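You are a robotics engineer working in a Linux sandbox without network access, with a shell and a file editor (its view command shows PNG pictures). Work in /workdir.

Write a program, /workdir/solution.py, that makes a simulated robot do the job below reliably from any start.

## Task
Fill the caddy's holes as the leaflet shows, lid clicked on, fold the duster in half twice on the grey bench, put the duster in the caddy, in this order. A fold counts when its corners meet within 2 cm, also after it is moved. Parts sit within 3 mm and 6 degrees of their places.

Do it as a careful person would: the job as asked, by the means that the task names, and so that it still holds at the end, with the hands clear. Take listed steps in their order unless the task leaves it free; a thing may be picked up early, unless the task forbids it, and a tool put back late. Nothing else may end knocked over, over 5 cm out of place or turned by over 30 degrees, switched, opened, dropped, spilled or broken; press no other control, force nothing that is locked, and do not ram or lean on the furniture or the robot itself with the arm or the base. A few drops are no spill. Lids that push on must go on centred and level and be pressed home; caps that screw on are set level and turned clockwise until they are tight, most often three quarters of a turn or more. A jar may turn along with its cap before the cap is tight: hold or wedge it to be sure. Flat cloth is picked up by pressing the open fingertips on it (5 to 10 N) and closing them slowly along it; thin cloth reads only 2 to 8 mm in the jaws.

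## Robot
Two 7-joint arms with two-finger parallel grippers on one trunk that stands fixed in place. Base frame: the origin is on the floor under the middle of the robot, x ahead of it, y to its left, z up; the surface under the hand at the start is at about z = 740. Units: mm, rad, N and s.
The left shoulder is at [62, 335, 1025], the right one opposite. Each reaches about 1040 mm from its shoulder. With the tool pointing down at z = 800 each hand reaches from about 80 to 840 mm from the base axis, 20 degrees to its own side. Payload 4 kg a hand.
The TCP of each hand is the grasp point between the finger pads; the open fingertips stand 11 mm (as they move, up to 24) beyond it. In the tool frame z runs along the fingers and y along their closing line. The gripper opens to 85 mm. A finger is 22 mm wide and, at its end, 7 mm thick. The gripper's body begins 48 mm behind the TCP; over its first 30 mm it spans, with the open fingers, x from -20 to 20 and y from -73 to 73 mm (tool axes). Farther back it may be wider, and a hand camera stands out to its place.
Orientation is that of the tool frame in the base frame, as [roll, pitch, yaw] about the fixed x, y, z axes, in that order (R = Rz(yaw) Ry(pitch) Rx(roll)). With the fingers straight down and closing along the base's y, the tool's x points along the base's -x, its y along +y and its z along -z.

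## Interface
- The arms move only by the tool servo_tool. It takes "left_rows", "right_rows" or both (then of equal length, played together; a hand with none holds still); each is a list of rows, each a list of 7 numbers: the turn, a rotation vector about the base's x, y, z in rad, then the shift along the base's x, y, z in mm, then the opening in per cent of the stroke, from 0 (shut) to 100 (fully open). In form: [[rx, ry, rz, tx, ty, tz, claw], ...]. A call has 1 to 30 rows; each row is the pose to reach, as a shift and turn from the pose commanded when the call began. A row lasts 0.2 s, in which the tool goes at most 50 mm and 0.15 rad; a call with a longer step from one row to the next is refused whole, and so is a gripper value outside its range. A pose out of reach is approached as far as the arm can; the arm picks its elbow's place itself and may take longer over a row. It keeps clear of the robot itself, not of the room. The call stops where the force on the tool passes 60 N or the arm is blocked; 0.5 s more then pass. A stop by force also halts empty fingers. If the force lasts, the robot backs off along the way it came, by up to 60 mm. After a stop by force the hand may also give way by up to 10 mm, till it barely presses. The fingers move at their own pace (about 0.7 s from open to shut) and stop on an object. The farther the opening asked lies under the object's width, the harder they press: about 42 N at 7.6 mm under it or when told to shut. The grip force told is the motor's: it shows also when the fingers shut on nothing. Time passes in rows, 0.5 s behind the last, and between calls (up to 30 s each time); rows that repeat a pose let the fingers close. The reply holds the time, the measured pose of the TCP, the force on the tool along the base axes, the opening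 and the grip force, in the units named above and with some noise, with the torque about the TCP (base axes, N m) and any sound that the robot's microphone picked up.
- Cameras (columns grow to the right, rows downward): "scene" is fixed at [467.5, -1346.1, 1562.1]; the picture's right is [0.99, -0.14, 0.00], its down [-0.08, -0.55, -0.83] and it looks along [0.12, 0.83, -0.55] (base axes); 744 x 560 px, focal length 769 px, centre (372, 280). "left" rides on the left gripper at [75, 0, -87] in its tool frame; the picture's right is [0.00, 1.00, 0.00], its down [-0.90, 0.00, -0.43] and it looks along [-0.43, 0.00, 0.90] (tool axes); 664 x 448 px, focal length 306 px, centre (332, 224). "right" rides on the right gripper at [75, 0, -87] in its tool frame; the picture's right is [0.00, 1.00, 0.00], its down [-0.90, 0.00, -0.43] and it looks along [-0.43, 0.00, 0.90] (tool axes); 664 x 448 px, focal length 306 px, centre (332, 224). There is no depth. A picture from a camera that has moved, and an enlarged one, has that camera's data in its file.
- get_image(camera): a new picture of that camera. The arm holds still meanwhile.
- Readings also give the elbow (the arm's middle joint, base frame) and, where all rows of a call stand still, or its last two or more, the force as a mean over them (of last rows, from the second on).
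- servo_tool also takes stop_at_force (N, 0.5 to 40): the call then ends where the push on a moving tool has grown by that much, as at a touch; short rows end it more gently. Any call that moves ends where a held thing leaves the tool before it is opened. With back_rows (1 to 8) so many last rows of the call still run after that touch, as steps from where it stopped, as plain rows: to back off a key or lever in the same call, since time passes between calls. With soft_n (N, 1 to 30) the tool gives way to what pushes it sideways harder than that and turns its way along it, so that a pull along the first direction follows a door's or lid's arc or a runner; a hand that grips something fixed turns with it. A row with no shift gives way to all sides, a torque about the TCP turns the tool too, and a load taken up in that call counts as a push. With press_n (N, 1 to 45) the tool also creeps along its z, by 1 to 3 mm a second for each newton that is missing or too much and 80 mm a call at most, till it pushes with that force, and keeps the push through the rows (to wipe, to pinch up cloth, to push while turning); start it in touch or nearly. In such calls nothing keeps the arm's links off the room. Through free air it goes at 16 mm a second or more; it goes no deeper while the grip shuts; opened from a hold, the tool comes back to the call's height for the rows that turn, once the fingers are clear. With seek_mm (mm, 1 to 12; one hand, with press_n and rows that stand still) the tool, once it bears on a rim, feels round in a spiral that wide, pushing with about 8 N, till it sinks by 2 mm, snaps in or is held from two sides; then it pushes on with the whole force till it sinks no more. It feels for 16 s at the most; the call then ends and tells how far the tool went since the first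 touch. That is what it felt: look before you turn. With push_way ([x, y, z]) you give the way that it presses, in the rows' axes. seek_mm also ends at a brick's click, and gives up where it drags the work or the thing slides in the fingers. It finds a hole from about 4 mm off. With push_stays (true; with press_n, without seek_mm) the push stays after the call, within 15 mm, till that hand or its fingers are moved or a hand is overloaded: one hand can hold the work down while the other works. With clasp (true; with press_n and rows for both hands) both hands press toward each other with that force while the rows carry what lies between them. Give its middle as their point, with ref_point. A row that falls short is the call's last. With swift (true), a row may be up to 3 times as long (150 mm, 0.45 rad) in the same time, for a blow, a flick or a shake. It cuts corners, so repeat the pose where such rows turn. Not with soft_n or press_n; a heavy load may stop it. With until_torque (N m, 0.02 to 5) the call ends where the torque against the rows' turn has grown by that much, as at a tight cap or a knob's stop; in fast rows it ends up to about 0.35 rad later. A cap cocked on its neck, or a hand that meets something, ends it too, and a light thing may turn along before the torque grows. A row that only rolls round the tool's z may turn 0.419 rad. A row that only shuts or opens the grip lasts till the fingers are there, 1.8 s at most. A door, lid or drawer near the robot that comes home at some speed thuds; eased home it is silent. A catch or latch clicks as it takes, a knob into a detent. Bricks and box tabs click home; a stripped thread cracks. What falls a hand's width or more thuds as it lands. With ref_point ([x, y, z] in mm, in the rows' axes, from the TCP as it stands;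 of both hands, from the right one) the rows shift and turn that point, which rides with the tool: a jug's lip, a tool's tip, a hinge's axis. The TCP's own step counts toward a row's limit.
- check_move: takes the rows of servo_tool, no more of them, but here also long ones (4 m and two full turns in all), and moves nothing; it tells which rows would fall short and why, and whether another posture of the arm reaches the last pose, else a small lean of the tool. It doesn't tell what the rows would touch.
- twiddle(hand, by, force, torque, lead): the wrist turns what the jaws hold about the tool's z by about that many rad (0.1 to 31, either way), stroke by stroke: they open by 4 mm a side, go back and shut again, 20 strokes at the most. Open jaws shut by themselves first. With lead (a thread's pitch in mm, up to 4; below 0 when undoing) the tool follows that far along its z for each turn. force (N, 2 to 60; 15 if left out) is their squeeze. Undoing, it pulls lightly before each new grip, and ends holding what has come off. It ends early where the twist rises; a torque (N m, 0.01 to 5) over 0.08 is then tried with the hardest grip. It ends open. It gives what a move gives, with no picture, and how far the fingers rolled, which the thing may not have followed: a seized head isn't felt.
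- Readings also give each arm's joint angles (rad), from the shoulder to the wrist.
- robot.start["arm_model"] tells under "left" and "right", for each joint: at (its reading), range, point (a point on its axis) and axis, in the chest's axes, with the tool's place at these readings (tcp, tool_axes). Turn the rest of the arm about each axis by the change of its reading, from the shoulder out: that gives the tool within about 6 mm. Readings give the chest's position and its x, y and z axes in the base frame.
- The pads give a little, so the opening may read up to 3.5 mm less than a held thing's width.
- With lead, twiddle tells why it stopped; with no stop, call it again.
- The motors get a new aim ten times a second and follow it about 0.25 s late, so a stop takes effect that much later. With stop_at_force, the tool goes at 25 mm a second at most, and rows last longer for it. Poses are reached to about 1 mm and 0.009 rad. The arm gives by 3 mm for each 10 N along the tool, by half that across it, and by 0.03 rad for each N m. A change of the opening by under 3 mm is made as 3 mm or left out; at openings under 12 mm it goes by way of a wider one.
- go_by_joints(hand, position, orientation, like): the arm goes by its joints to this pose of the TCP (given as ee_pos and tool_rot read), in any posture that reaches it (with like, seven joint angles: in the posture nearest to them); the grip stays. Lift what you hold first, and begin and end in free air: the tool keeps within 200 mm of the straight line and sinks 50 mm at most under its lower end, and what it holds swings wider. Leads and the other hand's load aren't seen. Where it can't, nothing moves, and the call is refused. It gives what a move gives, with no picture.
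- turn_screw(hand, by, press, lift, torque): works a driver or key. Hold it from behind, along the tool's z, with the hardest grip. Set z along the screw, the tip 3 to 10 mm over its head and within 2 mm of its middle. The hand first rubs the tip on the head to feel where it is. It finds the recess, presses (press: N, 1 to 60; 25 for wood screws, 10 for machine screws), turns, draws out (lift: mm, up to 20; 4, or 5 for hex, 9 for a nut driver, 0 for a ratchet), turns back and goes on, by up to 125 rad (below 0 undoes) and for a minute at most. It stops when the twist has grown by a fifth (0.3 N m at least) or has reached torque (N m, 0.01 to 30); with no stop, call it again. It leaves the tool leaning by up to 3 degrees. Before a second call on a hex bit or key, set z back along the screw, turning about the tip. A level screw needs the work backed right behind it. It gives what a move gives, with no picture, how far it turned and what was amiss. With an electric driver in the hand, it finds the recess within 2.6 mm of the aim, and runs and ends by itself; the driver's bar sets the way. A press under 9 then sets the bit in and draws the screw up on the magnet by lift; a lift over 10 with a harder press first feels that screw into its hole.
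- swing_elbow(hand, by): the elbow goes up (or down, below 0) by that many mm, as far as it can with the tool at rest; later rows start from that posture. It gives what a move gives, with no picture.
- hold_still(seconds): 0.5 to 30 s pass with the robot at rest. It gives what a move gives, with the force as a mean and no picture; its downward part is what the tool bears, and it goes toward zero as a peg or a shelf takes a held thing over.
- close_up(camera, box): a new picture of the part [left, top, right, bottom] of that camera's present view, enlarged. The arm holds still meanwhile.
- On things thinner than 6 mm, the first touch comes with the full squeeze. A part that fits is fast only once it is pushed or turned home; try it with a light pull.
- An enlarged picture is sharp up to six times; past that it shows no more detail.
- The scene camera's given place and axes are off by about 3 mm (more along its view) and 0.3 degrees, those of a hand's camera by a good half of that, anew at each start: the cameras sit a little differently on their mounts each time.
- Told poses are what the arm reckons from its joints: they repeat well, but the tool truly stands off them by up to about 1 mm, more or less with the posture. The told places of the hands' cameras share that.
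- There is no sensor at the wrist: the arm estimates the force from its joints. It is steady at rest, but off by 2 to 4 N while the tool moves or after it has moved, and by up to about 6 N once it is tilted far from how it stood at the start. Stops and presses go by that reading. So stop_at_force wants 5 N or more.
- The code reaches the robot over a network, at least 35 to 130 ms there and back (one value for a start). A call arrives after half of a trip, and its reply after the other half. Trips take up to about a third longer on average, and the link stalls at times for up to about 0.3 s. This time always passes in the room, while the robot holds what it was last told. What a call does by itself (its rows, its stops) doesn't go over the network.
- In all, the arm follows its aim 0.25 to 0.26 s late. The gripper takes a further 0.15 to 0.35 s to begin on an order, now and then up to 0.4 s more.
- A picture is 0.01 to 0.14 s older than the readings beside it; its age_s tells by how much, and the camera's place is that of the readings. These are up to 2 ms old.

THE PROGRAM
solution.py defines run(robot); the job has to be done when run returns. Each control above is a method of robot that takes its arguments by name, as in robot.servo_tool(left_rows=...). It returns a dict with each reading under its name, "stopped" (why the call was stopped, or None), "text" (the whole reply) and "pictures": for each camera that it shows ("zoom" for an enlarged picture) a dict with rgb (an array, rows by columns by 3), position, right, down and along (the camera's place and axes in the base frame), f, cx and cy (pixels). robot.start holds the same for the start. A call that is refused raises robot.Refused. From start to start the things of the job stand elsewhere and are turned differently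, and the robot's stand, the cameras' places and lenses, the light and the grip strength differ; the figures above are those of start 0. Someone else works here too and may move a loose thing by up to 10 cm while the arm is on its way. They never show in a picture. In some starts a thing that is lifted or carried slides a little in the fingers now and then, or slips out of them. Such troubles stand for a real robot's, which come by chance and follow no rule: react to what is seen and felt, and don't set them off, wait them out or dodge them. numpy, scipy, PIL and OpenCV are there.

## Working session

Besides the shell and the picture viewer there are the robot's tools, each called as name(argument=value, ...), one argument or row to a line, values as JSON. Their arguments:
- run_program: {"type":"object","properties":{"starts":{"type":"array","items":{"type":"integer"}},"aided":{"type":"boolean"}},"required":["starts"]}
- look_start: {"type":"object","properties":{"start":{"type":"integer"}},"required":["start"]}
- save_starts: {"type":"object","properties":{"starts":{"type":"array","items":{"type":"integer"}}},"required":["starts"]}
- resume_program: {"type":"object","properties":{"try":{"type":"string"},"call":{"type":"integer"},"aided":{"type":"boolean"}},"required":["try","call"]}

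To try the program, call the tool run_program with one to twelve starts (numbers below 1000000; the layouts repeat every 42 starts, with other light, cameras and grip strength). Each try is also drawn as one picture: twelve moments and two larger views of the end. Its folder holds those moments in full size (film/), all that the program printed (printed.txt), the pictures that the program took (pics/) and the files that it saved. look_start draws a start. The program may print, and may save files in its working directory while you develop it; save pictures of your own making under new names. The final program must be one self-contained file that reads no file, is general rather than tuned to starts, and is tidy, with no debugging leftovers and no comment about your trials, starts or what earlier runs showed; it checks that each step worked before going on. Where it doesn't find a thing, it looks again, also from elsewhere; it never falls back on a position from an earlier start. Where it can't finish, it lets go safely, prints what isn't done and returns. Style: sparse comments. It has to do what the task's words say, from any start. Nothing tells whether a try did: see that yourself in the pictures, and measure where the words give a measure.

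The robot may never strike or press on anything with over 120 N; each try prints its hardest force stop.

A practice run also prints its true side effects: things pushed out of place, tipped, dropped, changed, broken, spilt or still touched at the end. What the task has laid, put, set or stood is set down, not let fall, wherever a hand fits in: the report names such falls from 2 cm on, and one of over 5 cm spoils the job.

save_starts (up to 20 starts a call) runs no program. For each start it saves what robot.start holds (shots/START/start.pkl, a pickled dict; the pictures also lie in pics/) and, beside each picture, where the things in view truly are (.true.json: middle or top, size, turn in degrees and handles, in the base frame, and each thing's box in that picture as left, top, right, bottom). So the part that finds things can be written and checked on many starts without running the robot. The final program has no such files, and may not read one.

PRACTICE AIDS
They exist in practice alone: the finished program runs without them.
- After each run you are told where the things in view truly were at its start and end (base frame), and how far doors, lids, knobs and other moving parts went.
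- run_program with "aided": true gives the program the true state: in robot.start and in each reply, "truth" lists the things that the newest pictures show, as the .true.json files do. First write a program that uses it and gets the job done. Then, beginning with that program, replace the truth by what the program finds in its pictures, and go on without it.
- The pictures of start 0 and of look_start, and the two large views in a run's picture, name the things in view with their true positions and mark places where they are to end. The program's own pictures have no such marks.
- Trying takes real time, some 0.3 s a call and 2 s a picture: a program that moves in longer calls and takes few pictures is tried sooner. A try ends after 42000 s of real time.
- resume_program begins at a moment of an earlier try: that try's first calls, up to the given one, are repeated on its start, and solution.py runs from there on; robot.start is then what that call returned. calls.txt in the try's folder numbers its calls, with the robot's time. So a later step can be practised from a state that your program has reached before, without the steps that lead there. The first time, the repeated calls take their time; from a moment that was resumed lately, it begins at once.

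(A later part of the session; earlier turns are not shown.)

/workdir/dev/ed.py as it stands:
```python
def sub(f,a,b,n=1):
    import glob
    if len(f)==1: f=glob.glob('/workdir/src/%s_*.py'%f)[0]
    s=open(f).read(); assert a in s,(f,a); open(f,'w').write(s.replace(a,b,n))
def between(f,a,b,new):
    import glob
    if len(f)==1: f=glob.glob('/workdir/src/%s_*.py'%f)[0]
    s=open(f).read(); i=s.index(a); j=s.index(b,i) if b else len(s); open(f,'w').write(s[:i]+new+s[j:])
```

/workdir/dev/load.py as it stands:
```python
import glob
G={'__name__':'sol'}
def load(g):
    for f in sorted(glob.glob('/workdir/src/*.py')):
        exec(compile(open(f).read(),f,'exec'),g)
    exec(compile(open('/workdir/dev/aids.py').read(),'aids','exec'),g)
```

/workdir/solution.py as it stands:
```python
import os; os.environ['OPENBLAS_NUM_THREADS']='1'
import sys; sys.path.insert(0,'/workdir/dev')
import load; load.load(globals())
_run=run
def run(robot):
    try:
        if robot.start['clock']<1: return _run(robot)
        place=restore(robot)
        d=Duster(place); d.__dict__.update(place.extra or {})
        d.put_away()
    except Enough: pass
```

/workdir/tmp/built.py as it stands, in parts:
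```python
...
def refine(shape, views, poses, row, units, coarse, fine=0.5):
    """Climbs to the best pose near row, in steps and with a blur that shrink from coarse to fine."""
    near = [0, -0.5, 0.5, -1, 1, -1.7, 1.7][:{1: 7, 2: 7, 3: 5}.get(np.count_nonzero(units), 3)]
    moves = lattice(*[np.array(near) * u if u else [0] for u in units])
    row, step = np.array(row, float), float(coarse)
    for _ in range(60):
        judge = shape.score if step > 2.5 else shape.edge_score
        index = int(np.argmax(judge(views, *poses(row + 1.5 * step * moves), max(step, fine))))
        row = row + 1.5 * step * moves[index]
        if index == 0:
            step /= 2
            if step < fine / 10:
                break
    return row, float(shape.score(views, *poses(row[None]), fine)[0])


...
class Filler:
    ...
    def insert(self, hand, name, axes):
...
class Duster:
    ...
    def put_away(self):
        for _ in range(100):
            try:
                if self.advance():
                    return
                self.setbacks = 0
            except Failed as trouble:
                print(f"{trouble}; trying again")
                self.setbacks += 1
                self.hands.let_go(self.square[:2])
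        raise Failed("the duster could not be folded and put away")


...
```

```bash
cd /workdir && sed -n 715,1135p tmp/built.py
```

```text
        shift = shifts[np.argmax(votes)]
    return shift - PAD_BIAS


SIZES = {"can": (26.0, 42.0), "lid": (27.0, 11.0), "stick": (13.0, 56.0), "bar": (16.0, 62.0), "brush": (12.0, 83.0)}
# For each part: its width in the jaws, the height on it that is gripped, and how far the fingertips pass that.
GRIPS = {"can": (52.0, 30.0, 8.5), "lid": (53.5, 6.5, 4.2), "stick": (26.0, 40.0, 14.0),
         "bar": (24.0, 43.0, 15.0), "brush": (20.0, 39.0, 14.0)}
PARK = {hand: (np.array([385.0, 510.0 * SIDE[hand], 950.0]), tool_axes(0.0)) for hand in HANDS}


def nearer_hand(point):
    return "left" if point[1] > 0 else "right"


def hand_balls(width):
    """Balls (x, y, z, radius) that fill a hand, in its tool frame; the first sixteen are the pads."""
    half, tip = width / 2, fingertip(width)
    finger = [(x, half + 3, tip - z, 5) for x in (-6, 6) for z in (5, 14, 23, 32)]
    links = [(0, half + 7, tip - 26, 9), (0, 46, -78, 21), (0, 15, -68, 20), (55, 28, -148, 24)]
    links += [ball for x in (-6, 6) for ball in ((x, half + 18, tip - 50, 14), (x, half / 2 + 36, -56, 15))]
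    body = [(80, 0, -97, 23), (-42, 0, -95, 24), (0, 0, -310, 56)] + [(0, 0, -z, 43) for z in range(118, 300, 32)]
    mirrored = [[(x, y * side, z, r) for x, y, z, r in balls for side in (1, -1)] for balls in (finger, links)]
    return np.array(mirrored[0] + mirrored[1] + body, float)


def placed(balls, pos, axes):
    return np.c_[pos + balls[:, :3] @ axes.T, balls[:, 3]]


def forearm_balls(hand, joints):
    points = chain(hand, joints)[0]
    return np.c_[np.linspace(points[5], points[3], 6), np.linspace(55, 70, 6)]


def box_distance(*overhangs):
    overhangs = np.stack(np.broadcast_arrays(*overhangs))
    return np.linalg.norm(np.maximum(overhangs, 0), axis=0) + np.minimum(overhangs.max(0), 0)


def into(frame, points):
    """The two level coordinates of points in a frame given as x, y and yaw."""
    off = np.asarray(points)[..., :2] - frame[:2]
    return off @ way(frame[2]), off @ across(way(frame[2]))


def out_of(frame, points):
    points = np.array(points, float)
    points[..., :2] = frame[:2] + points[..., :2] @ np.array([way(frame[2]), across(way(frame[2]))])
    return points


def part_hull(name, origin, axes, margin=2.0):
    radius, height = SIZES[name]
    return origin + np.array([at((radius + margin) * way(a), z) for a in np.arange(0, 6.28, 0.4)
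                              for z in (-margin, height + margin)]) @ axes.T


def part_balls(name, origin, axes):
    radius, height = SIZES[name]
    if name in ("can", "lid"):
        balls = [(*(radius - 5) * way(a), z, 5) for a in np.arange(0, 6.28, 0.785) for z in (5, height - 5)]
    else:
        balls = [(0, 0, z, radius) for z in np.linspace(radius, height - radius, 4)]
    return placed(np.array(balls, float), origin, axes)


def is_lying(axes):
    return abs(axes[2, 2]) < 0.5


def resting(name, ground, lying):
    """Makes rows of x, y and yaw into poses of a part that stands, or lies with its top towards yaw."""
    width, height, _ = GRIPS[name]
    if lying:
        return standing(lambda rows: ground(rows) + width / 2, turn([0, math.pi / 2, 0]), height * UP)
    return standing(ground)


def pose_of(poses, row):
    origins, axes = poses(np.array([row], float))
    return origins[0], axes[0]


def row_of(name, origin, axes):
    return at(origin + GRIPS[name][1] * axes[:, 2], bearing(axes[:, 2 if is_lying(axes) else 0]))


class Workplace:
    """What stands where, and how the hands get about among it."""

    def __init__(self, rig):
        self.rig = rig
        self.bench = self.caddy = self.leaflet = None
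        self.parts = {}
        self.heap = np.zeros((0, 2))

    def bench_margin(self, points):
        u, v = into(self.bench, points)
        return np.minimum(BENCH_HALF[0] - np.abs(u), BENCH_HALF[1] - np.abs(v))

    def ground(self, points):
        """The height that a thing at these places rests on."""
        u, v = into(self.caddy, points)
        return np.where((np.abs(u) < 113) & (np.abs(v) < 155), np.where(v < -71, BLOCK_TOP, CADDY_FLOOR), BENCH_Z)

    def caddy_distance(self, points):
        u, v = into(self.caddy, points)
        tray = np.maximum(np.abs(u), np.abs(v - TRAY_MIDDLE[1]))
        return np.minimum(box_distance(np.abs(u) - 113, np.abs(v + 113) - 42, points[..., 2] - BLOCK_TOP),
                          box_distance(np.abs(tray - 109) - 4, points[..., 2] - TRAY_TOP))

    def leaflet_distance(self, points):
        u, v = into(self.leaflet, points)
        height = points[..., 2] - BENCH_Z
        return box_distance(np.abs(u) - 214, np.max([0.5 * height - 0.866 * (v + 104), height - 270, v - 100], 0))

    def room_on_bench(self, points):
        """How far these places on the bench are from its edges, the caddy and the leaflet."""
        u, v = into(self.caddy, points)
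        p, q = into(self.leaflet, points)
        return np.min([self.bench_margin(points), box_distance(np.abs(u) - 113, np.abs(v) - 155),
                       box_distance(np.abs(p) - 214, np.maximum(-104 - q, q - 400))], 0)

    def arm_balls(self, hand):
        rig = self.rig
        return np.r_[placed(hand_balls(rig.width(hand)), rig.pos(hand), rig.axes(hand)), forearm_balls(hand, rig.joints(hand))]

    def distances(self, points, skip=()):
        """How far these points are from anything but the bench, the duster and the skipped things."""
        u, v = into(self.bench, points)
        distances = [self.leaflet_distance(points), BENCH_HALF[0] + 50 - u, BENCH_HALF[1] + 180 - v]
        if "caddy" not in skip and self.caddy is not None:
            distances.append(self.caddy_distance(points))
        for name, (origin, axes) in self.parts.items():
            if name not in skip:
                radius, height = SIZES[name]
                x, y, z = ((points - origin) @ axes).T
                distances.append(box_distance(np.hypot(x, y) - radius, np.abs(z - height / 2) - height / 2))
        return np.min(distances, 0)

    def clearance(self, balls, skip=(), others=None):
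        """The least of those distances for these balls, also from other balls."""
        points = balls[:, :3]
        distances = self.distances(points, skip)
        if others is not None:
            distances = np.minimum(distances, (np.linalg.norm(points[:, None] - others[:, :3], axis=2) - others[:, 3]).min(1) - 25)
        return float((distances - balls[:, 3]).min())

    def heap_distance(self, balls):
        if not len(self.heap):
            return 999.0
        level = np.linalg.norm(balls[:, None, :2] - self.heap, axis=2).min(1)
        return float((box_distance(level - 4, balls[:, 2] - BENCH_Z - 60) - balls[:, 3]).min())

    def route(self, hand, pos, axes, balls, loaded):
        """The fault and the waypoints of the best way to a pose; a load stays low, over the bench and beside the duster."""
        rig = self.rig
        start, others = rig.pos(hand), self.arm_balls(OTHER[hand])

        def room(pose):
            now = placed(balls, *pose)
            return min(self.clearance(now, others=others), self.heap_distance(now) + 10)

        def ease(joints):
            return min(self.clearance(forearm_balls(hand, joints), others=others) - 10, 60 * (1.25 - joint_strain(joints)))

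        def footing(pose):
            below = at(pose[0] + 20 * pose[1][:, 2], BENCH_Z)
            return min(self.bench_margin(below), self.heap_distance(np.array([[*below, 0]])))

        ends = (start, rig.axes(hand)), (pos, axes)
        wanted = min(12.0 if loaded else 18.0, min(map(room, ends)) - 1)
        sure, easy = min(40.0, min(map(footing, ends)) - 1), min(0.0, ease(rig.joints(hand)) - 3)
        halfway, half_turned = next(rig.legs(hand, [(pos, axes)]))[0](0.5)
        outward = unit((halfway - SHOULDER[hand])[:2])
        upright = tool_axes(split_axes(half_turned)[0])
        best = math.inf, None
        for height, (radius, turned) in itertools.product(
                (0, 860, 915, 970, 1050), ((0, None), (520, half_turned), (400, half_turned), (630, half_turned), (520, upright))):
            goals = [(at(start, height), None)] * bool(height > start[2] + 5)
            if radius:
                goals.append((at(SHOULDER[hand][:2] + radius * outward, max(height, halfway[2])), turned))
            goals += [(at(pos, height), axes)] * bool(height > pos[2] + 5) + [(pos, axes)]
            poses = rig.poses_along(hand, goals)
            fault = max(0, wanted - min(map(room, poses)))
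            if loaded:
                fault += max(0, sure - min(map(footing, poses))) / 20
            if fault < best[0] - 0.1:
                fault += max(0, easy - min(map(ease, rehearse(hand, rig.joints(hand), poses))))
            if fault < best[0] - 0.1:
                best = fault, goals
            if fault < 0.1:
                break
        return best

    def travel(self, hand, pos, axes, claw=None, load=None):
        """Brings a hand through free air to a pose; load is balls in its tool frame."""
        rig = self.rig
        loaded = load is not None
        balls = np.concatenate([hand_balls(max(rig.width(hand), claw or 0))] + [load] * loaded)
        if rig.is_at(hand, pos, axes, 1.0) and claw in (None, rig.claw[hand]):
            return
        for attempt in range(3):
            if attempt == 2 and not loaded:
                self.unwind(hand)
            self.straighten(hand, 40 if attempt == 0 else 2)
            fault, goals = self.route(hand, pos, axes, balls, loaded)
            if fault > (4, 8, 16)[attempt]:
                continue
            held = rig.width(hand)
            rig.follow({hand: goals}, {hand: claw}, 140 if loaded else 185)
            if loaded and rig.width(hand) < (held - 2.5 if held > 10 else 0.5):
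                raise Failed("the load left the fingers")
            if rig.is_at(hand, pos, axes):
                return
        raise Failed(f"the {hand} hand did not reach its place")

    def straighten(self, hand, sag):
        """Brings an arm's elbow back up if it has sunk by more than sag."""
        rig = self.rig
        top = chain(hand, plain_posture(hand, rig.pos(hand), rig.axes(hand)))[0][3, 2]
        sunk = top - chain(hand, rig.joints(hand))[0][3, 2]
        if sunk > sag:
            with contextlib.suppress(Failed):
                rig.call("swing_elbow", hand=hand, by=float(sunk))

    def unwind(self, hand):
        """Lifts an empty hand well clear and brings its arm back into the plain posture."""
        rig, pos, home = self.rig, self.rig.pos(hand), np.array([460.0, 310.0 * SIDE[hand], 1060.0])
        rig.follow({hand: [(at(pos, max(pos[2], 890)), None), (at((2 * pos + home) / 3, 1020), None)]})
        with contextlib.suppress(Failed):
            rig.unwind(hand, home, tool_axes(0.0))

    def park(self, hand):
        if norm(self.rig.pos(hand) - PARK[hand][0]) > 10:
            self.travel(hand, *PARK[hand], claw=STROKE)

    def unload(self, hand):
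        """Lowers what a hand holds till it touches, and lets go of it there."""
        rig = self.rig
        if rig.is_loaded(hand):
            rig.move(hand, at(rig.pos(hand), BENCH_Z + 20), speed=25, stop_at_force=8)
            rig.jaws({hand: min(rig.width(hand) + 12, STROKE)}, 3)
            rig.shift(hand, 90 * UP)

    def viewpoint(self, hand, point, height, unlike, slant):
        """A pose from which a hand's camera looks down on a point at a slant, away from the given camera places."""
        outward = bearing(point - SHOULDER[hand])
        now = split_axes(self.rig.axes(hand))[0]
        others, balls = self.arm_balls(OTHER[hand]), hand_balls(STROKE)
        best = None
        for swing, pitch, scale in itertools.product(np.arange(-2.4, 2.5, 0.4), (-0.25, 0, 0.2, 0.45, 0.7), (1, 0.75)):
            axes = tool_axes(outward + swing, pitch)
            sight = axes @ CAMERA_AXES @ [0, -0.27, 1]
            camera = point + sight * scale * height / sight[2]
            pos = camera - axes @ CAMERA_AT
            effort = strain(hand, pos, axes)
            cost = effort + 20 * max(effort - 0.9, 0) + (4 + 20 * norm(slant)) * norm(sight[:2] - slant) ** 2 + 3 * (1 - scale)
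            cost += 0.2 * abs(wrap(outward + swing - now)) + sum(max(0, 3 - norm(camera - u) / 50) for u in unlike)
            if best is None or cost < best[0]:
                cost += max(0, 25 - self.clearance(placed(balls, pos, axes), others=others))
            if best is None or cost < best[0]:
                best = cost, pos, axes
        return best[1:]

    def overlook(self, point, height=420.0, unlike=(), slant=(0, 0)):
        point = at(point, BENCH_Z)
        hand = nearer_hand(point)
        if abs(self.rig.pos(OTHER[hand])[1] - point[1]) < 330:
            self.park(OTHER[hand])
        self.travel(hand, *self.viewpoint(hand, point, height, unlike, slant), claw=STROKE)
        return self.picture(hand)

    def picture(self, camera):
        view = self.rig.look(camera)
        view.balance(self.rig.cast.get(camera), self.bench_box())
        corners = lattice(*[(-0.9, 0.9)] * 3)
        balls = np.concatenate([self.arm_balls(hand) for hand in HANDS if hand != camera])
        return view.without([ball[:3] + ball[3] * corners for ball in balls])

    def bench_box(self):
        return self.bench[:2] - BENCH_HALF, self.bench[:2] + [60, BENCH_HALF[1]]

    def survey(self):
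        """Finds the bench, the leaflet and the caddy, and returns views of the bench."""
        rig = self.rig
        first = [rig.view_of(camera, rig.robot.start["pictures"][camera]) for camera in HANDS]
        views = []
        for x, y in ((530, 330), (560, 170), (500, 450)):
            rig.follow({hand: [(at((x, y * SIDE[hand]), 1075), tool_axes(0.0, 0.15))] for hand in HANDS})
            views += [rig.look(hand) for hand in HANDS]
            wide = first + views + [rig.look("scene")]
            if self.find_furniture(wide[:-1], wide[-1]):
                break
        else:
            raise Failed("the bench and the leaflet were not found")
        for view in wide:
            view.balance(None, self.bench_box())
        for hand, view in zip(HANDS, views[-2:]):
            rig.cast[hand] = view.cast
            rig.mount[hand] = mount_offset([view, rig.peer(hand, rig.pos(hand), 45)], rig.width(hand))
        rig.cast["scene"] = wide[-1].cast
        views += [self.overlook(self.bench[:2] + [-170, y]) for y in (380, -40)]
        if not self.find_caddy(wide + views[-2:]):
            self.seek_caddy()
        self.find_heap(views)
        return views

    def find_furniture(self, hand_views, scene_view):
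        views = hand_views + [scene_view]
        rows = lattice(np.arange(450, 1000, 7), np.arange(-550, 550, 7), [0])
        x = search(bench_shape(), views, standing(), rows, (1, 1, 0), 5, 2)[0][0]
        rows = lattice([x], np.arange(-550, 550, 1.5), [0])
        ends = np.prod([bench_end_shape(side).score(hand_views, *standing()(rows), 2.5) for side in (1, -1)], 0) ** 0.5
        self.bench, bench_score = refine(bench_shape(), views, standing(), rows[ends.argmax()], (1, 1, 0.001), 3, 2)
        rows = lattice(np.arange(0, 320, 20), np.arange(-440, 440, 20), np.arange(-2.17, -0.9, 0.12)) + self.bench
        self.leaflet, leaflet_score = search(leaflet_shape(), views, standing(), rows, (1, 1, 0.005), 10, 2)
        return min(bench_score, ends.max()) > 0.25 and leaflet_score > 0.24

    def find_caddy(self, views):
        rows = lattice(np.arange(-270, 220, 16), np.arange(-540, 540, 16), np.arange(0, 6.28, 0.175)) + self.bench
        found, score = search(caddy_shape(), views, standing(), rows, (1, 1, 0.008), 8, 1.5)
        if score > 0.35:
            self.set_caddy(found)
        return score > 0.35

    def seek_caddy(self):
        places = [self.bench[:2] + [-120, y] for y in (-330, -100, 150, 400)]
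        for place in places if self.caddy is None else [self.caddy[:2]] + places:
            if self.find_caddy([self.overlook(place)]):
                return
        raise Failed("the caddy was not found")

    def check_caddy(self, views):
        """Looks for the caddy anew unless these views show it where it was."""
        found, score = refine(caddy_shape(), views, standing(), self.caddy, (1, 1, 0.008), 3, 1.5)
        if score < 0.3 or norm((found - self.caddy) * [1, 1, 150]) > 13:
            with contextlib.suppress(Failed):
                self.seek_caddy()

    def set_caddy(self, frame):
        """Takes the caddy's new place, with the parts that are in it."""
        for name, (origin, axes) in self.parts.items():
            u, v = into(self.caddy, origin)
            if abs(u) < 113 and abs(v) < 155:
                self.parts[name] = out_of(frame, [u, v, origin[2]]), turn((frame[2] - self.caddy[2]) * UP) @ axes
        self.caddy = np.array(frame[:3])

    def find_heap(self, views):
        places = out_of(self.bench, lattice(np.arange(-380, 300, 6), np.arange(-640, 640, 6), [BENCH_Z + 14]))
        seen = sum(view.shows(places).astype(int) for view in views)
        yellow = sum(sample(view.yellow() * view.open, view.project(places)) for view in views)
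        self.heap = places[(yellow > 0.6 * seen) & (seen > 0), :2]

    def hulls(self, but=()):
        """Points round the leaflet and round each known part."""
        board = [leaflet_point(x, rise) for x in (-218, 218) for rise in (-0.03, 1.02)] + [(218, 104, 0), (-218, 104, 0)]
        parts = [part_hull(name, *pose) for name, pose in self.parts.items() if name not in but]
        return [out_of(self.leaflet, np.add(board, BENCH_Z * UP))] + parts

    def spot_part(self, name, views, places, doubted, lying=False):
        """The score and the pose of the best match of a part round these places, where no part but a doubted one is."""
        yaws = np.arange(0, 6.28, 0.314) if lying else (0, 0.52, 1.05) if name == "bar" else (0,)
        middles, rows = np.c_[places[:, :2], self.ground(places) + 10], np.zeros((0, 3))
        for yaw in yaws:
            reach = at(lying * SIZES[name][1] / 4 * way(yaw), 0)
            free = np.minimum(self.distances(middles + reach, doubted), self.distances(middles - reach, doubted)) > -5
            rows = np.r_[rows, middles[free] * [1, 1, 0] + yaw * UP]
        if not len(rows):
            raise Failed(f"there is no room for the {name} here")
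        poses, spin = resting(name, self.ground, lying), 0.04 if lying else 0.07 * (name == "bar")
        views = [view.without(self.hulls(doubted), self.heap) for view in views]

        def trust(row):
            return 1 if self.clearance(part_balls(name, *pose_of(poses, row)), doubted) > -14 else 0.6

        row, score = search(SHAPES[name], views, poses, rows, (1, 1, spin), 3, 1.2, 3 + 3 * lying, trust)
        return score, pose_of(poses, row)

    def find_parts(self, views):
        places = out_of(self.bench, lattice(np.arange(-345, 260, 4), np.arange(-605, 605, 4)))
        places = places[self.room_on_bench(places) > 5]
        views = [view.without([out_of(self.caddy, lattice((-115, 115), (-157, 157), (BENCH_Z, TRAY_TOP)))]) for view in views]
        readings = []
        for tins in itertools.permutations(("can", "lid")):
            self.parts, total = {}, 0.0
            for name in ("bar", *tins, "stick", "brush"):
                score, pose = self.spot_part(name, views, places, [name])
                if score > 0.33:
                    self.parts[name], total = pose, total + score
            readings.append((total, self.parts))
        self.parts = max(readings, key=lambda reading: reading[0])[1]

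    def seek_part(self, name, near, empty):
        """Looks for a part, standing or lying, first near a place and then all over, but not at the empty spots."""
        middles = [self.bench[:2] + [x, y] for x in (-200, 20) for y in (0, 380, -380)]
        middles = middles if near is None else [near[:2]] + middles
        for doubted, middle in itertools.product(([name], PARTS[PARTS.index(name):]), middles):
            with contextlib.suppress(Failed):
                views = [self.overlook(middle, 360)]
                views.append(self.overlook(middle, 360, [views[0].origin]))
                places = at(middle, BENCH_Z + 15) + lattice(np.arange(-220, 221, 4), np.arange(-240, 241, 4), [0])
                pixels = np.array([view.project(places) for view in views])
                inside = np.all((pixels > 35) & (pixels < views[0].size - 35), 2).any(0) & (self.bench_margin(places) > 8)
                for spot in empty:
                    inside &= np.linalg.norm(places[:, :2] - spot, axis=1) > 14
                rests = (False,) if name == "lid" else (False, True)
                matches = [self.spot_part(name, views, places[inside], doubted, lying) for lying in rests]
                score, pose = max(matches, key=lambda match: match[0])
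                if score > 0.33 and all(norm(row_of(name, *pose)[:2] - spot) > 8 for spot in empty):
                    for other in doubted:
                        if other in self.parts and norm(self.parts[other][0] - pose[0]) < 22:
                            del self.parts[other]
                    self.parts[name] = pose
                    return True
        return False


PITCHES = (0.0, 0.2, -0.2, 0.4, -0.35, 0.6)
CAN_TOP = CADDY_FLOOR + 42
```

```bash
cd /workdir && sed -n 1135,1420p tmp/built.py
```

```text
CAN_TOP = CADDY_FLOOR + 42
LID_SEAT = CADDY_FLOOR + 34.5
HOVER = 56.0
PAD_MIDDLE = 12 * UP


def grip_point(name, pose, axes):
    """Where the TCP is when it holds a part that rests in this pose."""
    width, height, depth = GRIPS[name]
    above_ground = width / 2 if is_lying(pose[1]) else height
    depth = min(depth, (above_ground - 1.5 - 9 * abs(axes[2, 0])) / -axes[2, 2])
    return pose[0] + height * pose[1][:, 2] - (fingertip(width) - depth) * axes[:, 2]


def headroom(name, axes):
    """How far a hand rises from its grip to be clear of a part."""
    return (GRIPS[name][0] / 2 if is_lying(axes) else SIZES[name][1] - GRIPS[name][1]) + 42


def lowest_tip(axes, width):
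    """From the TCP to where the fingertips first touch a level thing."""
    return axes @ [-7 * np.sign(round(axes[2, 0], 1)), 0, fingertip(width)]


def heading_of(axes):
    return bearing(across(axes[:, 1]))


def slipped(hold, axes, slid, tilt):
    """A hold after the part has slid down and tipped between the pads."""
    spin = turn(np.multiply.outer(tilt, [0, 1, 0]))
    origin = hold[0] - np.multiply.outer(slid, axes[2]) - PAD_MIDDLE
    return PAD_MIDDLE + (spin @ origin[..., None])[..., 0], spin @ hold[1]


def cheapest(options):
    best = min(options, key=lambda option: option[0], default=None)
    if best is None:
        raise Failed("the arms have no way to do it")
    return best


class Filler:
    """Puts the parts into the caddy. A hold is a part's pose in the tool frame."""

    def __init__(self, place):
        self.place, self.rig = place, place.rig
        self.hand = self.part = self.hold = self.source = self.lost_at = None
        self.fell = self.upside_down = False
        self.empty, self.drawn, self.fitted, self.tilt = [], [], set(), 0.0

    def seat(self, name):
        if name == "lid":
            return at(self.place.parts["can"][0], LID_SEAT), turn(self.place.caddy[2] * UP)
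        return at(out_of(self.place.caddy, HOLES[name]), CADDY_FLOOR), turn(self.place.caddy[2] * UP)

    def stance(self, hand, name, pose, pitch, turns=None, seated=False):
        """The cost and the tool axes of the best way to hold a part in this pose, headed by one of turns from its yaw."""
        place = self.place
        outward, yaw = bearing(pose[0] - SHOULDER[hand]), row_of(name, *pose)[2]
        balls = hand_balls(GRIPS[name][0] + (10 if seated else 22))
        parked = placed(hand_balls(STROKE), *PARK[OTHER[hand]])
        options = [(math.inf, None)]
        for swing in turns or np.arange(0, 6.28, math.pi / (2 if name == "bar" else 12)):
            axes = tool_axes(yaw + swing, pitch)
            pos = grip_point(name, pose, axes)
            effort = max(strain(hand, pos, axes), strain(hand, at(pos, 890), axes))
            if effort >= 1:
                continue
            swept = np.concatenate([placed(balls, pos + z * UP, axes) for z in (0, 25, 60)])
            room = place.clearance(swept, (name, "can") if pose[0][2] > BLOCK_TOP + 12 else (name,), parked)
            if room > 1.5:
                cost = 1.5 * effort ** 2 + 0.15 * abs(wrap(yaw + swing - outward)) + max(0, 12 - room) / 5
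                options.append((cost + max(0, 10 - place.heap_distance(swept)) / 6 + 0.3 * seated * abs(math.sin(swing)), axes))
        return cheapest(options)

    def carry_plan(self, hand, name, source, goal, seated=False, turns=None, pitches=PITCHES, tip_by=0.0):
        """The cheapest (cost, hand, axes to pick with, axes to put down with) between two poses."""
        best = (math.inf, hand, None, None)
        for pitch in pitches:
            if 3 * abs(pitch) < best[0]:
                cost, pick = self.stance(hand, name, source, pitch, turns)
                if cost < math.inf:
                    more, put = self.stance(hand, name, goal, pitch + tip_by, None if tip_by else turns, seated)
                    best = cheapest([best, (cost + more + 3 * abs(pitch), hand, pick, put)])
        return best

    def free_spots(self, name):
        """Free places on the bench that both hands get at, the best first."""
        place = self.place
        spots = lattice(np.arange(320, 700, 20), np.arange(-260, 460, 20), [BENCH_Z])
        room = place.room_on_bench(spots) + 25
        for other, (origin, _) in place.parts.items():
            if other != name:
                room = np.minimum(room, np.linalg.norm(spots[:, :2] - origin[:2], axis=1) - SIZES[other][0])
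        if len(place.heap):
            room = np.minimum(room, np.linalg.norm(spots[:, None, :2] - place.heap, axis=2).min(1))
        far = np.max([np.linalg.norm(spots[:, :2] - SHOULDER[hand][:2], axis=1) for hand in HANDS], 0)
        cost = np.maximum(far - 600, 0) / 60 + np.maximum(130 - room, 0) / 30 + np.abs(spots[:, 1]) / 400
        return spots[room > 65][np.argsort(cost[room > 65])]

    def ways_onward(self, name):
        """Plans that take a standing part to its seat, or to where the other hand gets it."""
        source, seat = self.place.parts[name], self.seat(name)
        plans = [(*self.carry_plan(hand, name, source, seat, True), None) for hand in HANDS]
        if cheapest(plans)[0] > 4:
            for spot, hand in itertools.product(self.free_spots(name)[:12:6], HANDS):
                last = nearer_hand(seat[0])
                goal = spot, turn(bearing(spot - SHOULDER[last]) * UP)
                cost, *first = self.carry_plan(hand, name, source, goal)
                if cost < math.inf and norm(spot - source[0]) > 40:
                    plans.append((cost + 2 + self.carry_plan(last, name, goal, seat, True)[0], *first, goal))
        return plans

    def ways_upright(self, name, source, spots):
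        plans = []
        for spot, hand in itertools.product(spots, HANDS):
            upright = spot, turn(bearing(spot - SHOULDER[hand]) * UP)
            for swing, pitches, tip_by in ((math.pi, (0.9, 1.05), -math.pi / 2), (0.0, (-0.55, -0.7), math.pi / 2)):
                plans.append((*self.carry_plan(hand, name, source, upright, False, [swing], pitches, tip_by), upright))
        return plans

    def ways_up(self, name):
        """Plans that stand a lying part up, or else lay it where that can be done."""
        source, spots = self.place.parts[name], self.free_spots(name)
        spots = np.r_[spots[:24:8], spots[40:160:40]]
        plans = self.ways_upright(name, source, spots[:3])
        if cheapest(plans)[0] > 9:
            plans += self.ways_upright(name, source, spots[3:])
            for spot, hand, (swing, yaw) in itertools.product(spots, HANDS, ((math.pi, math.pi), (0.0, 1.9), (0.0, -1.9))):
                laid = pose_of(resting(name, self.place.ground, True), at(spot, bearing(spot - SHOULDER[hand]) + yaw))
                cost, *rest = self.carry_plan(hand, name, source, laid, False, [swing])
                if cost < math.inf:
                    plans.append((cost + 6 + cheapest(self.ways_upright(name, laid, spots[:1]))[0], *rest, laid))
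        return plans

    def way_loose(self, name):
        """The hand, its pose and the stroke with which shut fingertips draw a part away from what hems it in."""
        place, pose = self.place, self.place.parts[name]
        row, own = row_of(name, *pose), part_balls(name, *pose)
        top = at(row, place.ground(row) + (GRIPS[name][0] if is_lying(pose[1]) else SIZES[name][1]))
        homeward = unit(at((450, 0), top[2]) - top)

        def gain(out):
            tried = sum(max(0, 10 - norm((top + 25 * out)[:2] - spot) / 4) for spot in self.drawn)
            return min(place.clearance(placed(own, 25 * out, np.eye(3)), [name]), 40) + 8 * out @ homeward - tried

        out = max((at(way(row[2] + swing), 0) for swing in np.arange(0, 6.28, math.pi / 4)), key=gain)
        options = []
        for hand, swing, pitch, beyond in itertools.product(HANDS, np.arange(0, 6.28, math.pi / 4), PITCHES + (0.85,), (11, 7, 3, -1)):
            axes = tool_axes(row[2] + swing, pitch)
            pos = top - 2.3 * UP - beyond * out - lowest_tip(axes, 0)
            effort = max(strain(hand, pos, axes), strain(hand, pos + 45 * UP, axes))
            if effort < 1:
                stroke = (16 + 2 * beyond) * out
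                swept = np.concatenate([placed(hand_balls(0), pos + step, axes) for step in (0, stroke, 45 * UP)])
                if place.clearance(swept, [name]) > 0:
                    options.append((effort + abs(pitch) - beyond / 3, hand, pos, axes, stroke))
        return cheapest(options)[1:]

    def draw_loose(self, name):
        place, rig, spot = self.place, self.rig, row_of(name, *self.place.parts[name])[:2]
        place.overlook(spot, 260)
        if not self.sight(nearer_hand(spot), name) or sum(norm(spot - other) < 4 for other in self.drawn) > 1:
            raise Failed(f"no hand can take the {name}")
        hand, pos, axes, stroke = self.way_loose(name)
        self.hand, self.part = hand, name
        self.drawn.append(spot)
        place.park(OTHER[hand])
        place.travel(hand, pos + 45 * UP, axes, claw=0)
        rig.move(hand, pos + 8 * UP, axes, speed=60, stop_at_force=12)
        rig.move(hand, pos, axes, speed=15, stop_at_force=12)
        rig.move(hand, pos + stroke, axes, speed=20, stop_at_force=20)
        rig.shift(hand, 60 * UP, speed=60)
        self.lost_at = place.parts.pop(name)[0]

    def sight(self, hand, name, seated=False):
        """Looks closely at a resting part and takes its exact place."""
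        place = self.place
        origin, axes = place.parts[name]
        lying, known = is_lying(axes), row_of(name, origin, axes)
        view = self.rig.peer(hand, origin + SIZES[name][1] * 0.6 * axes[:, 2], 55).without([], place.heap)
        poses = resting(name, place.ground, True) if lying else standing(origin[2])
        spin = 0.04 if lying else 0.07 * (name == "bar")
        rows = lattice(np.arange(-15, 16, 2.5), np.arange(-15, 16, 2.5), np.arange(-12, 13, 3) * spin if spin else [0])
        row, score = search(SHAPES[name].above(BLOCK_TOP - origin[2] if seated else -1), [view], poses, known + rows, (1, 1, spin), 1.5, 0.4, 2)
        if name == "can" and self.fell and not lying and not seated:
            other, match = search(UPTURNED_BASE, [view], poses, known + rows, (1, 1, 0), 1.5, 0.4, 2)
            self.upside_down = match > 0.3 and (score < 0.27 or UPTURNED_LABEL.tone_score([view], *poses(other[None]))[0] > 0.6)
            row, score = (other, match) if self.upside_down else (row, score)
        found = score > (0.2 if seated else 0.17 if norm((row - known)[:2]) < 3 else 0.27)
        if found:
            place.parts[name] = pose_of(poses, row)
        return found

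    def settle(self, hand, pos, axes):
        """Takes out what is left between the hand and a pose."""
        rig = self.rig
        if norm(rig.pos(hand) - pos) > 0.35 or Rotation.from_matrix(rig.axes(hand) @ axes.T).magnitude() > 0.006:
            rig.move(hand, pos, axes, speed=40)

    def come_over(self, hand, name, pose, axes):
        above = grip_point(name, pose, axes) + headroom(name, pose[1]) * UP
        self.place.travel(hand, above, axes, claw=min(GRIPS[name][0] + 22, STROKE))

    def grasp(self, hand, name, pose, axes):
        rig, pos = self.rig, grip_point(name, pose, axes)
        rig.move(hand, at(pos, rig.pos(hand)[2] - 15), axes)
        rig.move(hand, pos, axes, speed=60, stop_at_force=12)
        if rig.pos(hand)[2] > pos[2] + 4:
            raise Failed(f"the fingers met something at the {name}")
        self.settle(hand, pos, axes)
        rig.jaws({hand: GRIPS[name][0] - 10}, 4)
        self.check_grip(name)

    def pick(self, hand, name, axes):
        place, rig, planned = self.place, self.rig, self.place.parts[name]
        self.come_over(hand, name, planned, axes)
        if not self.sight(hand, name):
            raise Failed(f"the {name} is not where it was")
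        pose = place.parts[name]
        axes = pose[1] @ planned[1].T @ axes
        self.grasp(hand, name, pose, axes)
        del place.parts[name]
        self.source, self.tilt = (pose, axes), 0.0
        self.hold = rig.axes(hand).T @ (pose[0] - rig.pos(hand)) * [1, 0, 1], axes.T @ pose[1]
        rig.shift(hand, 26 * UP, speed=80)

    def check_grip(self, name):
        if not self.rig.is_loaded(self.hand) or self.rig.width(self.hand) > GRIPS[name][0] + (6 if name == "brush" else 2.5):
            raise Failed(f"the {name} is not in the jaws")

    def held_pose(self, hand):
        return self.rig.pos(hand) + self.rig.axes(hand) @ self.hold[0], self.rig.axes(hand) @ self.hold[1]

    def carry(self, hand, name, origin, axes):
        """Brings the held part to a place and makes up for how it has moved in the fingers; gives the hand's axes."""
        rig, height = self.rig, SIZES[name][1]
        self.check_grip(name)
        axes = axes @ hinge(1, -self.tilt)
        load = np.concatenate([part_balls(name, self.hold[0] - sunk * axes[2], self.hold[1]) for sunk in (0, height / 4)])
        self.place.travel(hand, origin - axes @ self.hold[0], axes, load=load)
        self.check_grip(name)
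        slid, tilt = self.sight_hold(hand, name)
        if slid or tilt:
            self.hold, self.tilt, axes = slipped(self.hold, axes, slid, tilt), self.tilt + tilt, axes @ hinge(1, -tilt)
            rig.reach({hand: [(origin - axes @ self.hold[0], axes)]}, speed=60)
        return axes

    def sight_hold(self, hand, name):
        """How far the held part has slid down and tipped in the fingers."""
        pos, axes, height = self.rig.pos(hand), self.rig.axes(hand), SIZES[name][1]
        origin, own = self.held_pose(hand)
        view = self.rig.peer(hand, origin + 0.6 * height * own[:, 2], 50)
        view.open = np.ones_like(view.open)
        tilts = [0] if name in ("can", "lid") else np.arange(-11, 12) * 0.04
        slid, tilt, x, y = lattice(np.arange(-4, 0.55 * height, 1), tilts, (-1, 0, 1), (-0.6, 0, 0.6)).T
        origins, turned = slipped(self.hold, axes, slid, tilt)
        poses = pos + (origins + np.c_[x, y, 0 * x]) @ axes.T, axes @ turned
        scores = SHAPES[name].edge_score([view], *poses, 0.5) * (1 + SHAPES[name].tone_score([view], *poses))
        moved = (slid > 2) | (np.abs(tilt) > 0.05)
        best = np.argmax(scores * (1 - 0.08 * moved - 0.004 * np.abs(slid) - 0.5 * np.abs(tilt) - 0.02 * np.abs(x)))
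        return moved[best] * max(slid[best], 0), tilt[best] * (abs(tilt[best]) > 0.05)

    def sight_caddy(self, hand, name, held):
        """Takes the caddy's exact place from a close view of its holes."""
        place = self.place
        view = self.rig.peer(hand, at(self.seat(name)[0], BLOCK_TOP), 95).without([held] + place.hulls())
        shape = block_shape(PARTS[PARTS.index(name):])
        hole = at(HOLES[name], 0)
        poses = standing(lambda rows: BENCH_Z + rows[:, 3], pivot=hole)
        start = np.array([*out_of(place.caddy, hole)[:2], place.caddy[2], 0])
        rows = start + lattice(np.arange(-12, 13, 3), np.arange(-12, 13, 3), (-0.04, 0, 0.04), [0])
        matches = [search(shape, [view], poses, some, (1, 1, 0.01, 1), 2, 0.5, 2) for some in (start[None], rows)]
        row, score = max(matches, key=lambda match: match[1])
        if score < 0.1 or shape.edge_score([view], *poses(row[None]), 0.5)[0] < 0.48 or abs(row[3]) > 5:
            raise Failed("the caddy is not where it was")
        place.set_caddy(at(pose_of(poses, row)[0], row[2]))

    def sight_can(self, hand, held):
        origin, axes = self.seat("can")
        view = self.rig.peer(hand, at(origin, CAN_TOP), 55).without([held])
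        rim = Shape([(25, 0), (25, 1)]).ring(25, 0, 60, 1).spot("cream", [(8, 0, -4), (0, 12, -4), (0, -12, -4)])
        rows = at(origin, 0) + lattice(np.arange(-12, 13, 2), np.arange(-12, 13, 2), [0])
        row, score = search(rim, [view], standing(CAN_TOP), rows, (1, 1, 0), 1.2, 0.4, 1)
        if score < 0.3:
```

```bash
cd /workdir && sed -n 1420,1680p tmp/built.py
```

```text
        if score < 0.3:
            raise Failed("the open can is not where it was")
        self.place.parts["can"] = at(row, origin[2]), axes

    def hover_offset(self, name, axes):
        """From its target to where a held part leaves the camera a free view of it."""
        radius, height = SIZES[name]
        ahead, eye = at(way(heading_of(axes)), 0), axes @ (CAMERA_AT - self.hold[0])
        hidden = max(radius + (radius - eye @ ahead) * (HOVER + z) / (eye[2] - z) for z in (0, height))
        return HOVER * UP - (hidden + radius + 8) * ahead

    def insert(self, hand, name, axes):
        place, rig = self.place, self.rig
        planned = place.caddy[2]
        mouth = CAN_TOP if name == "lid" else BLOCK_TOP
        axes = self.carry(hand, name, at(self.seat(name)[0], mouth) + self.hover_offset(name, axes), axes)
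        held = part_hull(name, *self.held_pose(hand), 3)
        if name == "lid":
            self.sight_can(hand, held)
        else:
            self.sight_caddy(hand, name, held)
        axes, seat = turn((place.caddy[2] - planned) * UP) @ axes, self.seat(name)
        home = seat[0] - axes @ self.hold[0]
        entry = home + (mouth - seat[0][2]) * UP
        rig.move(hand, at(home, rig.pos(hand)[2]), axes, speed=90)
        rig.move(hand, entry + 4 * UP, axes, speed=60, stop_at_force=12)
        self.check_grip(name)
        if rig.pos(hand)[2] > entry[2] + 8:
            raise Failed(f"the {name} met something on its way down")
        self.settle(hand, entry + 4 * UP, axes)
        rig.sounds = ""
        rig.move(hand, entry - 6 * UP, axes, speed=15)
        on_rim = rig.pos(hand)[2] > entry[2] - 2.7
        self.check_grip(name)
        if on_rim:
            rig.shift(hand, 3 * UP)
            self.feel_round(hand)
        elif name != "lid":
            rig.shift(hand, (home[2] - rig.pos(hand)[2]) * UP, speed=20)
        if rig.pos(hand)[2] > home[2] + (5.5 if name == "lid" else 8):
            self.upside_down = self.fell and name == "lid"
            raise Failed(f"the {name} did not go into its hole")
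        self.let_go(hand, name, seat)
        if name == "lid":
            self.press_lid(hand, axes)
        if not self.is_seated(hand, name) and self.missing([name]):
            self.square_up(name)

    def square_up(self, name):
        """Squeezes a part that leans in its hole upright, across the block and then along it."""
        seat = self.seat(name)
        self.hand = hand = nearer_hand(seat[0])
        stances = [cheapest([self.stance(hand, name, seat, pitch, (swing, swing + math.pi), True) for pitch in PITCHES])
                   for swing in (0, math.pi / 2)]
        if name == "lid" or cheapest(stances)[1] is None:
            raise Failed(f"the {name} does not sit in its place")
        for _, axes in stances:
            if axes is not None and name not in self.place.parts:
                self.place.parts[name] = seat
                self.come_over(hand, name, seat, axes)
                self.open_wide(hand, name, grip_point(name, seat, axes))
                self.grasp(hand, name, seat, axes)
                self.let_go(hand, name, seat)
                self.is_seated(hand, name)
        self.place.parts.setdefault(name, seat)

    def is_seated(self, hand, name):
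        parts, seat = self.place.parts, self.seat(name)
        parts[name] = seat
        if not self.sight(hand, name, True) or norm(parts[name][0] - seat[0]) > (9 if name == "lid" else 4.5):
            del parts[name]
        return name in parts

    def missing(self, names):
        """Those of these parts that no slanting look at the block shows in their places."""
        place = self.place
        for tilt in (0.4, 0.3, -0.3):
            if names:
                middle, slant = out_of(place.caddy, HOLES["stick"]), across(way(place.caddy[2]))
                hand = nearer_hand(middle)
                place.overlook(middle, 280, slant=tilt * slant * math.copysign(1, slant @ (middle - SHOULDER[hand][:2])))
                names = [name for name in names if not self.is_seated(hand, name)]
            if names:
                place.seek_caddy()
        return names

    def feel_round(self, hand):
        self.rig.jaws({hand: self.rig.claw[hand]}, 2, press_n=8, seek_mm=4, push_way=[0, 0, -1])

    def press_lid(self, hand, axes):
        """Presses the middle of the lid with the fingertips, harder and harder till it clicks."""
        rig = self.rig
        clear = rig.pos(hand)
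        touch = self.place.parts["lid"][0] + 12.5 * UP - lowest_tip(axes, 12)
        rig.jaws({hand: 12}, 2)
        rig.move(hand, touch + 8 * UP, axes, speed=70)
        rig.move(hand, touch + 2 * UP, axes, speed=12)
        for force in (8, 15, 22, 30, 38, 45):
            if force == 15 and rig.pos(hand)[2] > touch[2] + 3.5:
                self.feel_round(hand)
            if force <= 15 or "snap" not in rig.sounds:
                rig.jaws({hand: 12}, 2, press_n=force, push_way=[0, 0, -1])
        rig.shift(hand, 15 * UP, speed=40)
        rig.move(hand, clear, axes, claw=70)
        if "snap" not in rig.sounds:
            self.upside_down = self.fell
            raise Failed("the lid did not click on")

    def open_wide(self, hand, name, pos):
        """Opens the jaws for a part as far as there is room with the hand at this place."""
        widths = GRIPS[name][0] + np.array([10, 18, 26])
        rooms = np.array([self.place.clearance(placed(hand_balls(width), pos, self.rig.axes(hand)), [name]) for width in widths])
        self.rig.jaws({hand: widths[rooms > min(rooms[0], 5) - 0.3].max()}, 3)

    def let_go(self, hand, name, pose):
        self.open_wide(hand, name, self.rig.pos(hand))
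        self.place.parts[name] = pose
        self.rig.shift(hand, headroom(name, pose[1]) * UP, speed=60)

    def set_down(self, hand, name, pose, axes):
        axes = self.carry(hand, name, pose[0] + 30 * UP, axes)
        self.rig.move(hand, pose[0] - axes @ self.hold[0] - 2 * UP, axes, speed=25, stop_at_force=10)
        self.let_go(hand, name, (pose[0], axes @ self.hold[1]))

    def turn_over(self, giver, name, spot):
        """Passes the held part to the other hand, which takes it by its other end and stands it on the spot."""
        place, rig, taker = self.place, self.rig, OTHER[giver]
        width, height, depth = GRIPS[name]
        pitch = math.asin(self.source[1][2, 0]) + math.pi / 2
        self.carry(giver, name, at((min(spot[0], 520), 0), 930), tool_axes(-SIDE[giver] * math.pi / 2, pitch))
        axes = leaning(0.0, [0, SIDE[giver] * math.pi / 2])
        foot = fingertip(width) - depth + height
        pos = self.held_pose(giver)[0] - (foot - SIZES[name][1]) * axes[:, 2]
        place.travel(taker, pos - 90 * axes[:, 2], axes, claw=width + 20)
        rig.move(taker, pos, axes, speed=60)
        rig.jaws({taker: width - 10}, 4)
        if abs(rig.width(taker) - width) > 4:
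            rig.jaws({taker: STROKE})
            rig.shift(taker, -90 * axes[:, 2])
            raise Failed(f"the {name} could not be passed from hand to hand")
        rig.jaws({giver: width + 20}, 3)
        rig.shift(giver, -90 * rig.axes(giver)[:, 2])
        self.hand, self.hold, self.tilt = taker, (foot * UP, tool_axes(0.0).T), 0.0
        self.source, self.upside_down = ((spot, np.eye(3)), tool_axes(0.0)), False
        place.park(giver)
        self.set_down(taker, name, *self.source)

    def ways_aside(self, name):
        """Plans that stand a part on a free spot."""
        goals = [(spot, np.eye(3)) for spot in self.free_spots(None)[:12:6]]
        return [(*self.carry_plan(hand, name, self.place.parts[name], goal), goal) for goal in goals for hand in HANDS]

    def advance(self, name):
        """Carries a part one stage on its way, or a neighbour out of the way; tells whether the part is in its place."""
        parts = self.place.parts
        plans = [(*plan, name) for plan in (self.ways_up if is_lying(parts[name][1]) else self.ways_onward)(name)]
        for other in PARTS[PARTS.index(name) + 1:]:
            blocked = all(plan[0] == math.inf for plan in plans)
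            if blocked and other in parts and not is_lying(parts[other][1]) and norm(parts[other][0] - parts[name][0]) < 110:
                plans += [(*plan, other) for plan in self.ways_aside(other)]
        cost, hand, pick, put, goal, name = cheapest(plans + [(math.inf, None, None, None, None, name)])
        if cost == math.inf:
            self.draw_loose(name)
            return False
        self.hand, self.part = hand, name
        self.place.park(OTHER[hand])
        self.pick(hand, name, pick)
        if self.upside_down:
            self.turn_over(hand, name, self.free_spots(name)[0])
        elif goal is not None:
            self.set_down(hand, name, goal, put)
        else:
            self.insert(hand, name, put)
            return True
        return False

    def put_back(self, hand, name):
        """Sets the held part down as it was taken, or else in the same way on a free spot."""
        (origin, own), axes = self.source
        goals = [self.source]
        for spot, swing in itertools.product(self.free_spots(None)[:24:8], (0, 1.2, -1.2)):
            spin = turn((bearing(spot - SHOULDER[hand]) + swing - heading_of(axes)) * UP)
            goals.append(((spot + (origin[2] - self.place.ground(origin)) * UP, spin @ own), spin @ axes))
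        for goal in goals:
            with contextlib.suppress(Failed):
                self.set_down(hand, name, *goal)
                self.lost_at = None
                return
        self.lost_at = self.rig.pos(hand)
        self.place.unload(hand)

    def recover(self, name):
        """Frees the hand after a trouble, and forgets where the part is unless it is in sight."""
        place, rig, hand = self.place, self.rig, self.hand
        if name not in place.parts:
            self.lost_at = rig.pos(hand)
        elif rig.is_loaded(hand):
            rig.jaws({hand: min(rig.width(hand) + 10, STROKE)}, 3)
        rig.shift(hand, max(0.0, 850 - rig.pos(hand)[2]) * UP, speed=60)
        if rig.is_loaded(hand):
            self.put_back(hand, name)
        self.fell |= name not in place.parts
        if name in place.parts and not self.sight(hand, name):
            self.forget(name)
        place.seek_caddy()

    def forget(self, name):
        spot = row_of(name, *self.place.parts.pop(name))[:2]
        self.empty.append(spot)
        self.lost_at = spot if self.lost_at is None else self.lost_at

    def fit(self, name):
        self.lost_at, self.empty, self.fell, self.upside_down = None, [], False, False
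        for _ in range(30):
            self.hand = None
            if name not in self.place.parts and not self.place.seek_part(name, self.lost_at, self.empty):
                if not self.empty:
                    raise Failed(f"the {name} was not found")
                self.empty = []
                continue
            try:
                if self.advance(name):
                    self.fitted.add(name)
                    return
            except Failed as trouble:
                print(f"{trouble}; trying again")
                if self.hand is None:
                    self.forget(name)
                else:
                    with contextlib.suppress(Failed):
                        self.recover(self.part)
        raise Failed(f"the {name} could not be put in its place")

    def fill(self):
        """Fits the parts in the leaflet's order, and again those that are then not seen in their places."""
        for _ in range(3):
            for name in PARTS:
                if name not in self.fitted:
                    self.fit(name)
            for name in self.missing(PARTS[1:]):
                try:
                    self.square_up(name)
                except Failed:
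                    self.fitted.remove(name)
            if len(self.fitted) == len(PARTS):
                return
        raise Failed("the parts do not stay in their places")


CLOTH = 312.0
HALF = CLOTH / 2
CLOTH_Z = BENCH_Z + 1.5
RIDGE = 39.0
Tip = collections.namedtuple("Tip", "point outward doubt index")


def contrasts(view, pixels, fine, wide):
    """How much the light changes from pixel to pixel of a grid, across and along the lines that it shows."""
    gx, gy = np.gradient(cv2.GaussianBlur(sample(view.log[..., 1], pixels), (0, 0), fine))
    xx, xy, yy = (cv2.GaussianBlur(product, (0, 0), wide) for product in (gx * gx, gx * gy, gy * gy))
    return [np.sqrt(np.maximum(xx + yy + sign * np.hypot(xx - yy, 2 * xy), 0) / 2) for sign in (1, -1)]
```

```bash
cd /workdir && python3 - <<'E'
import sys; sys.path.insert(0,'dev')
from ed import *
sub('h','for _ in range(100):','for _ in range(60):')
E
python3 dev/build.py solution.py && cp solution.py tmp/solution_106.py
```

```text
undefined set()
twice []
2784 lines, longest 144
```

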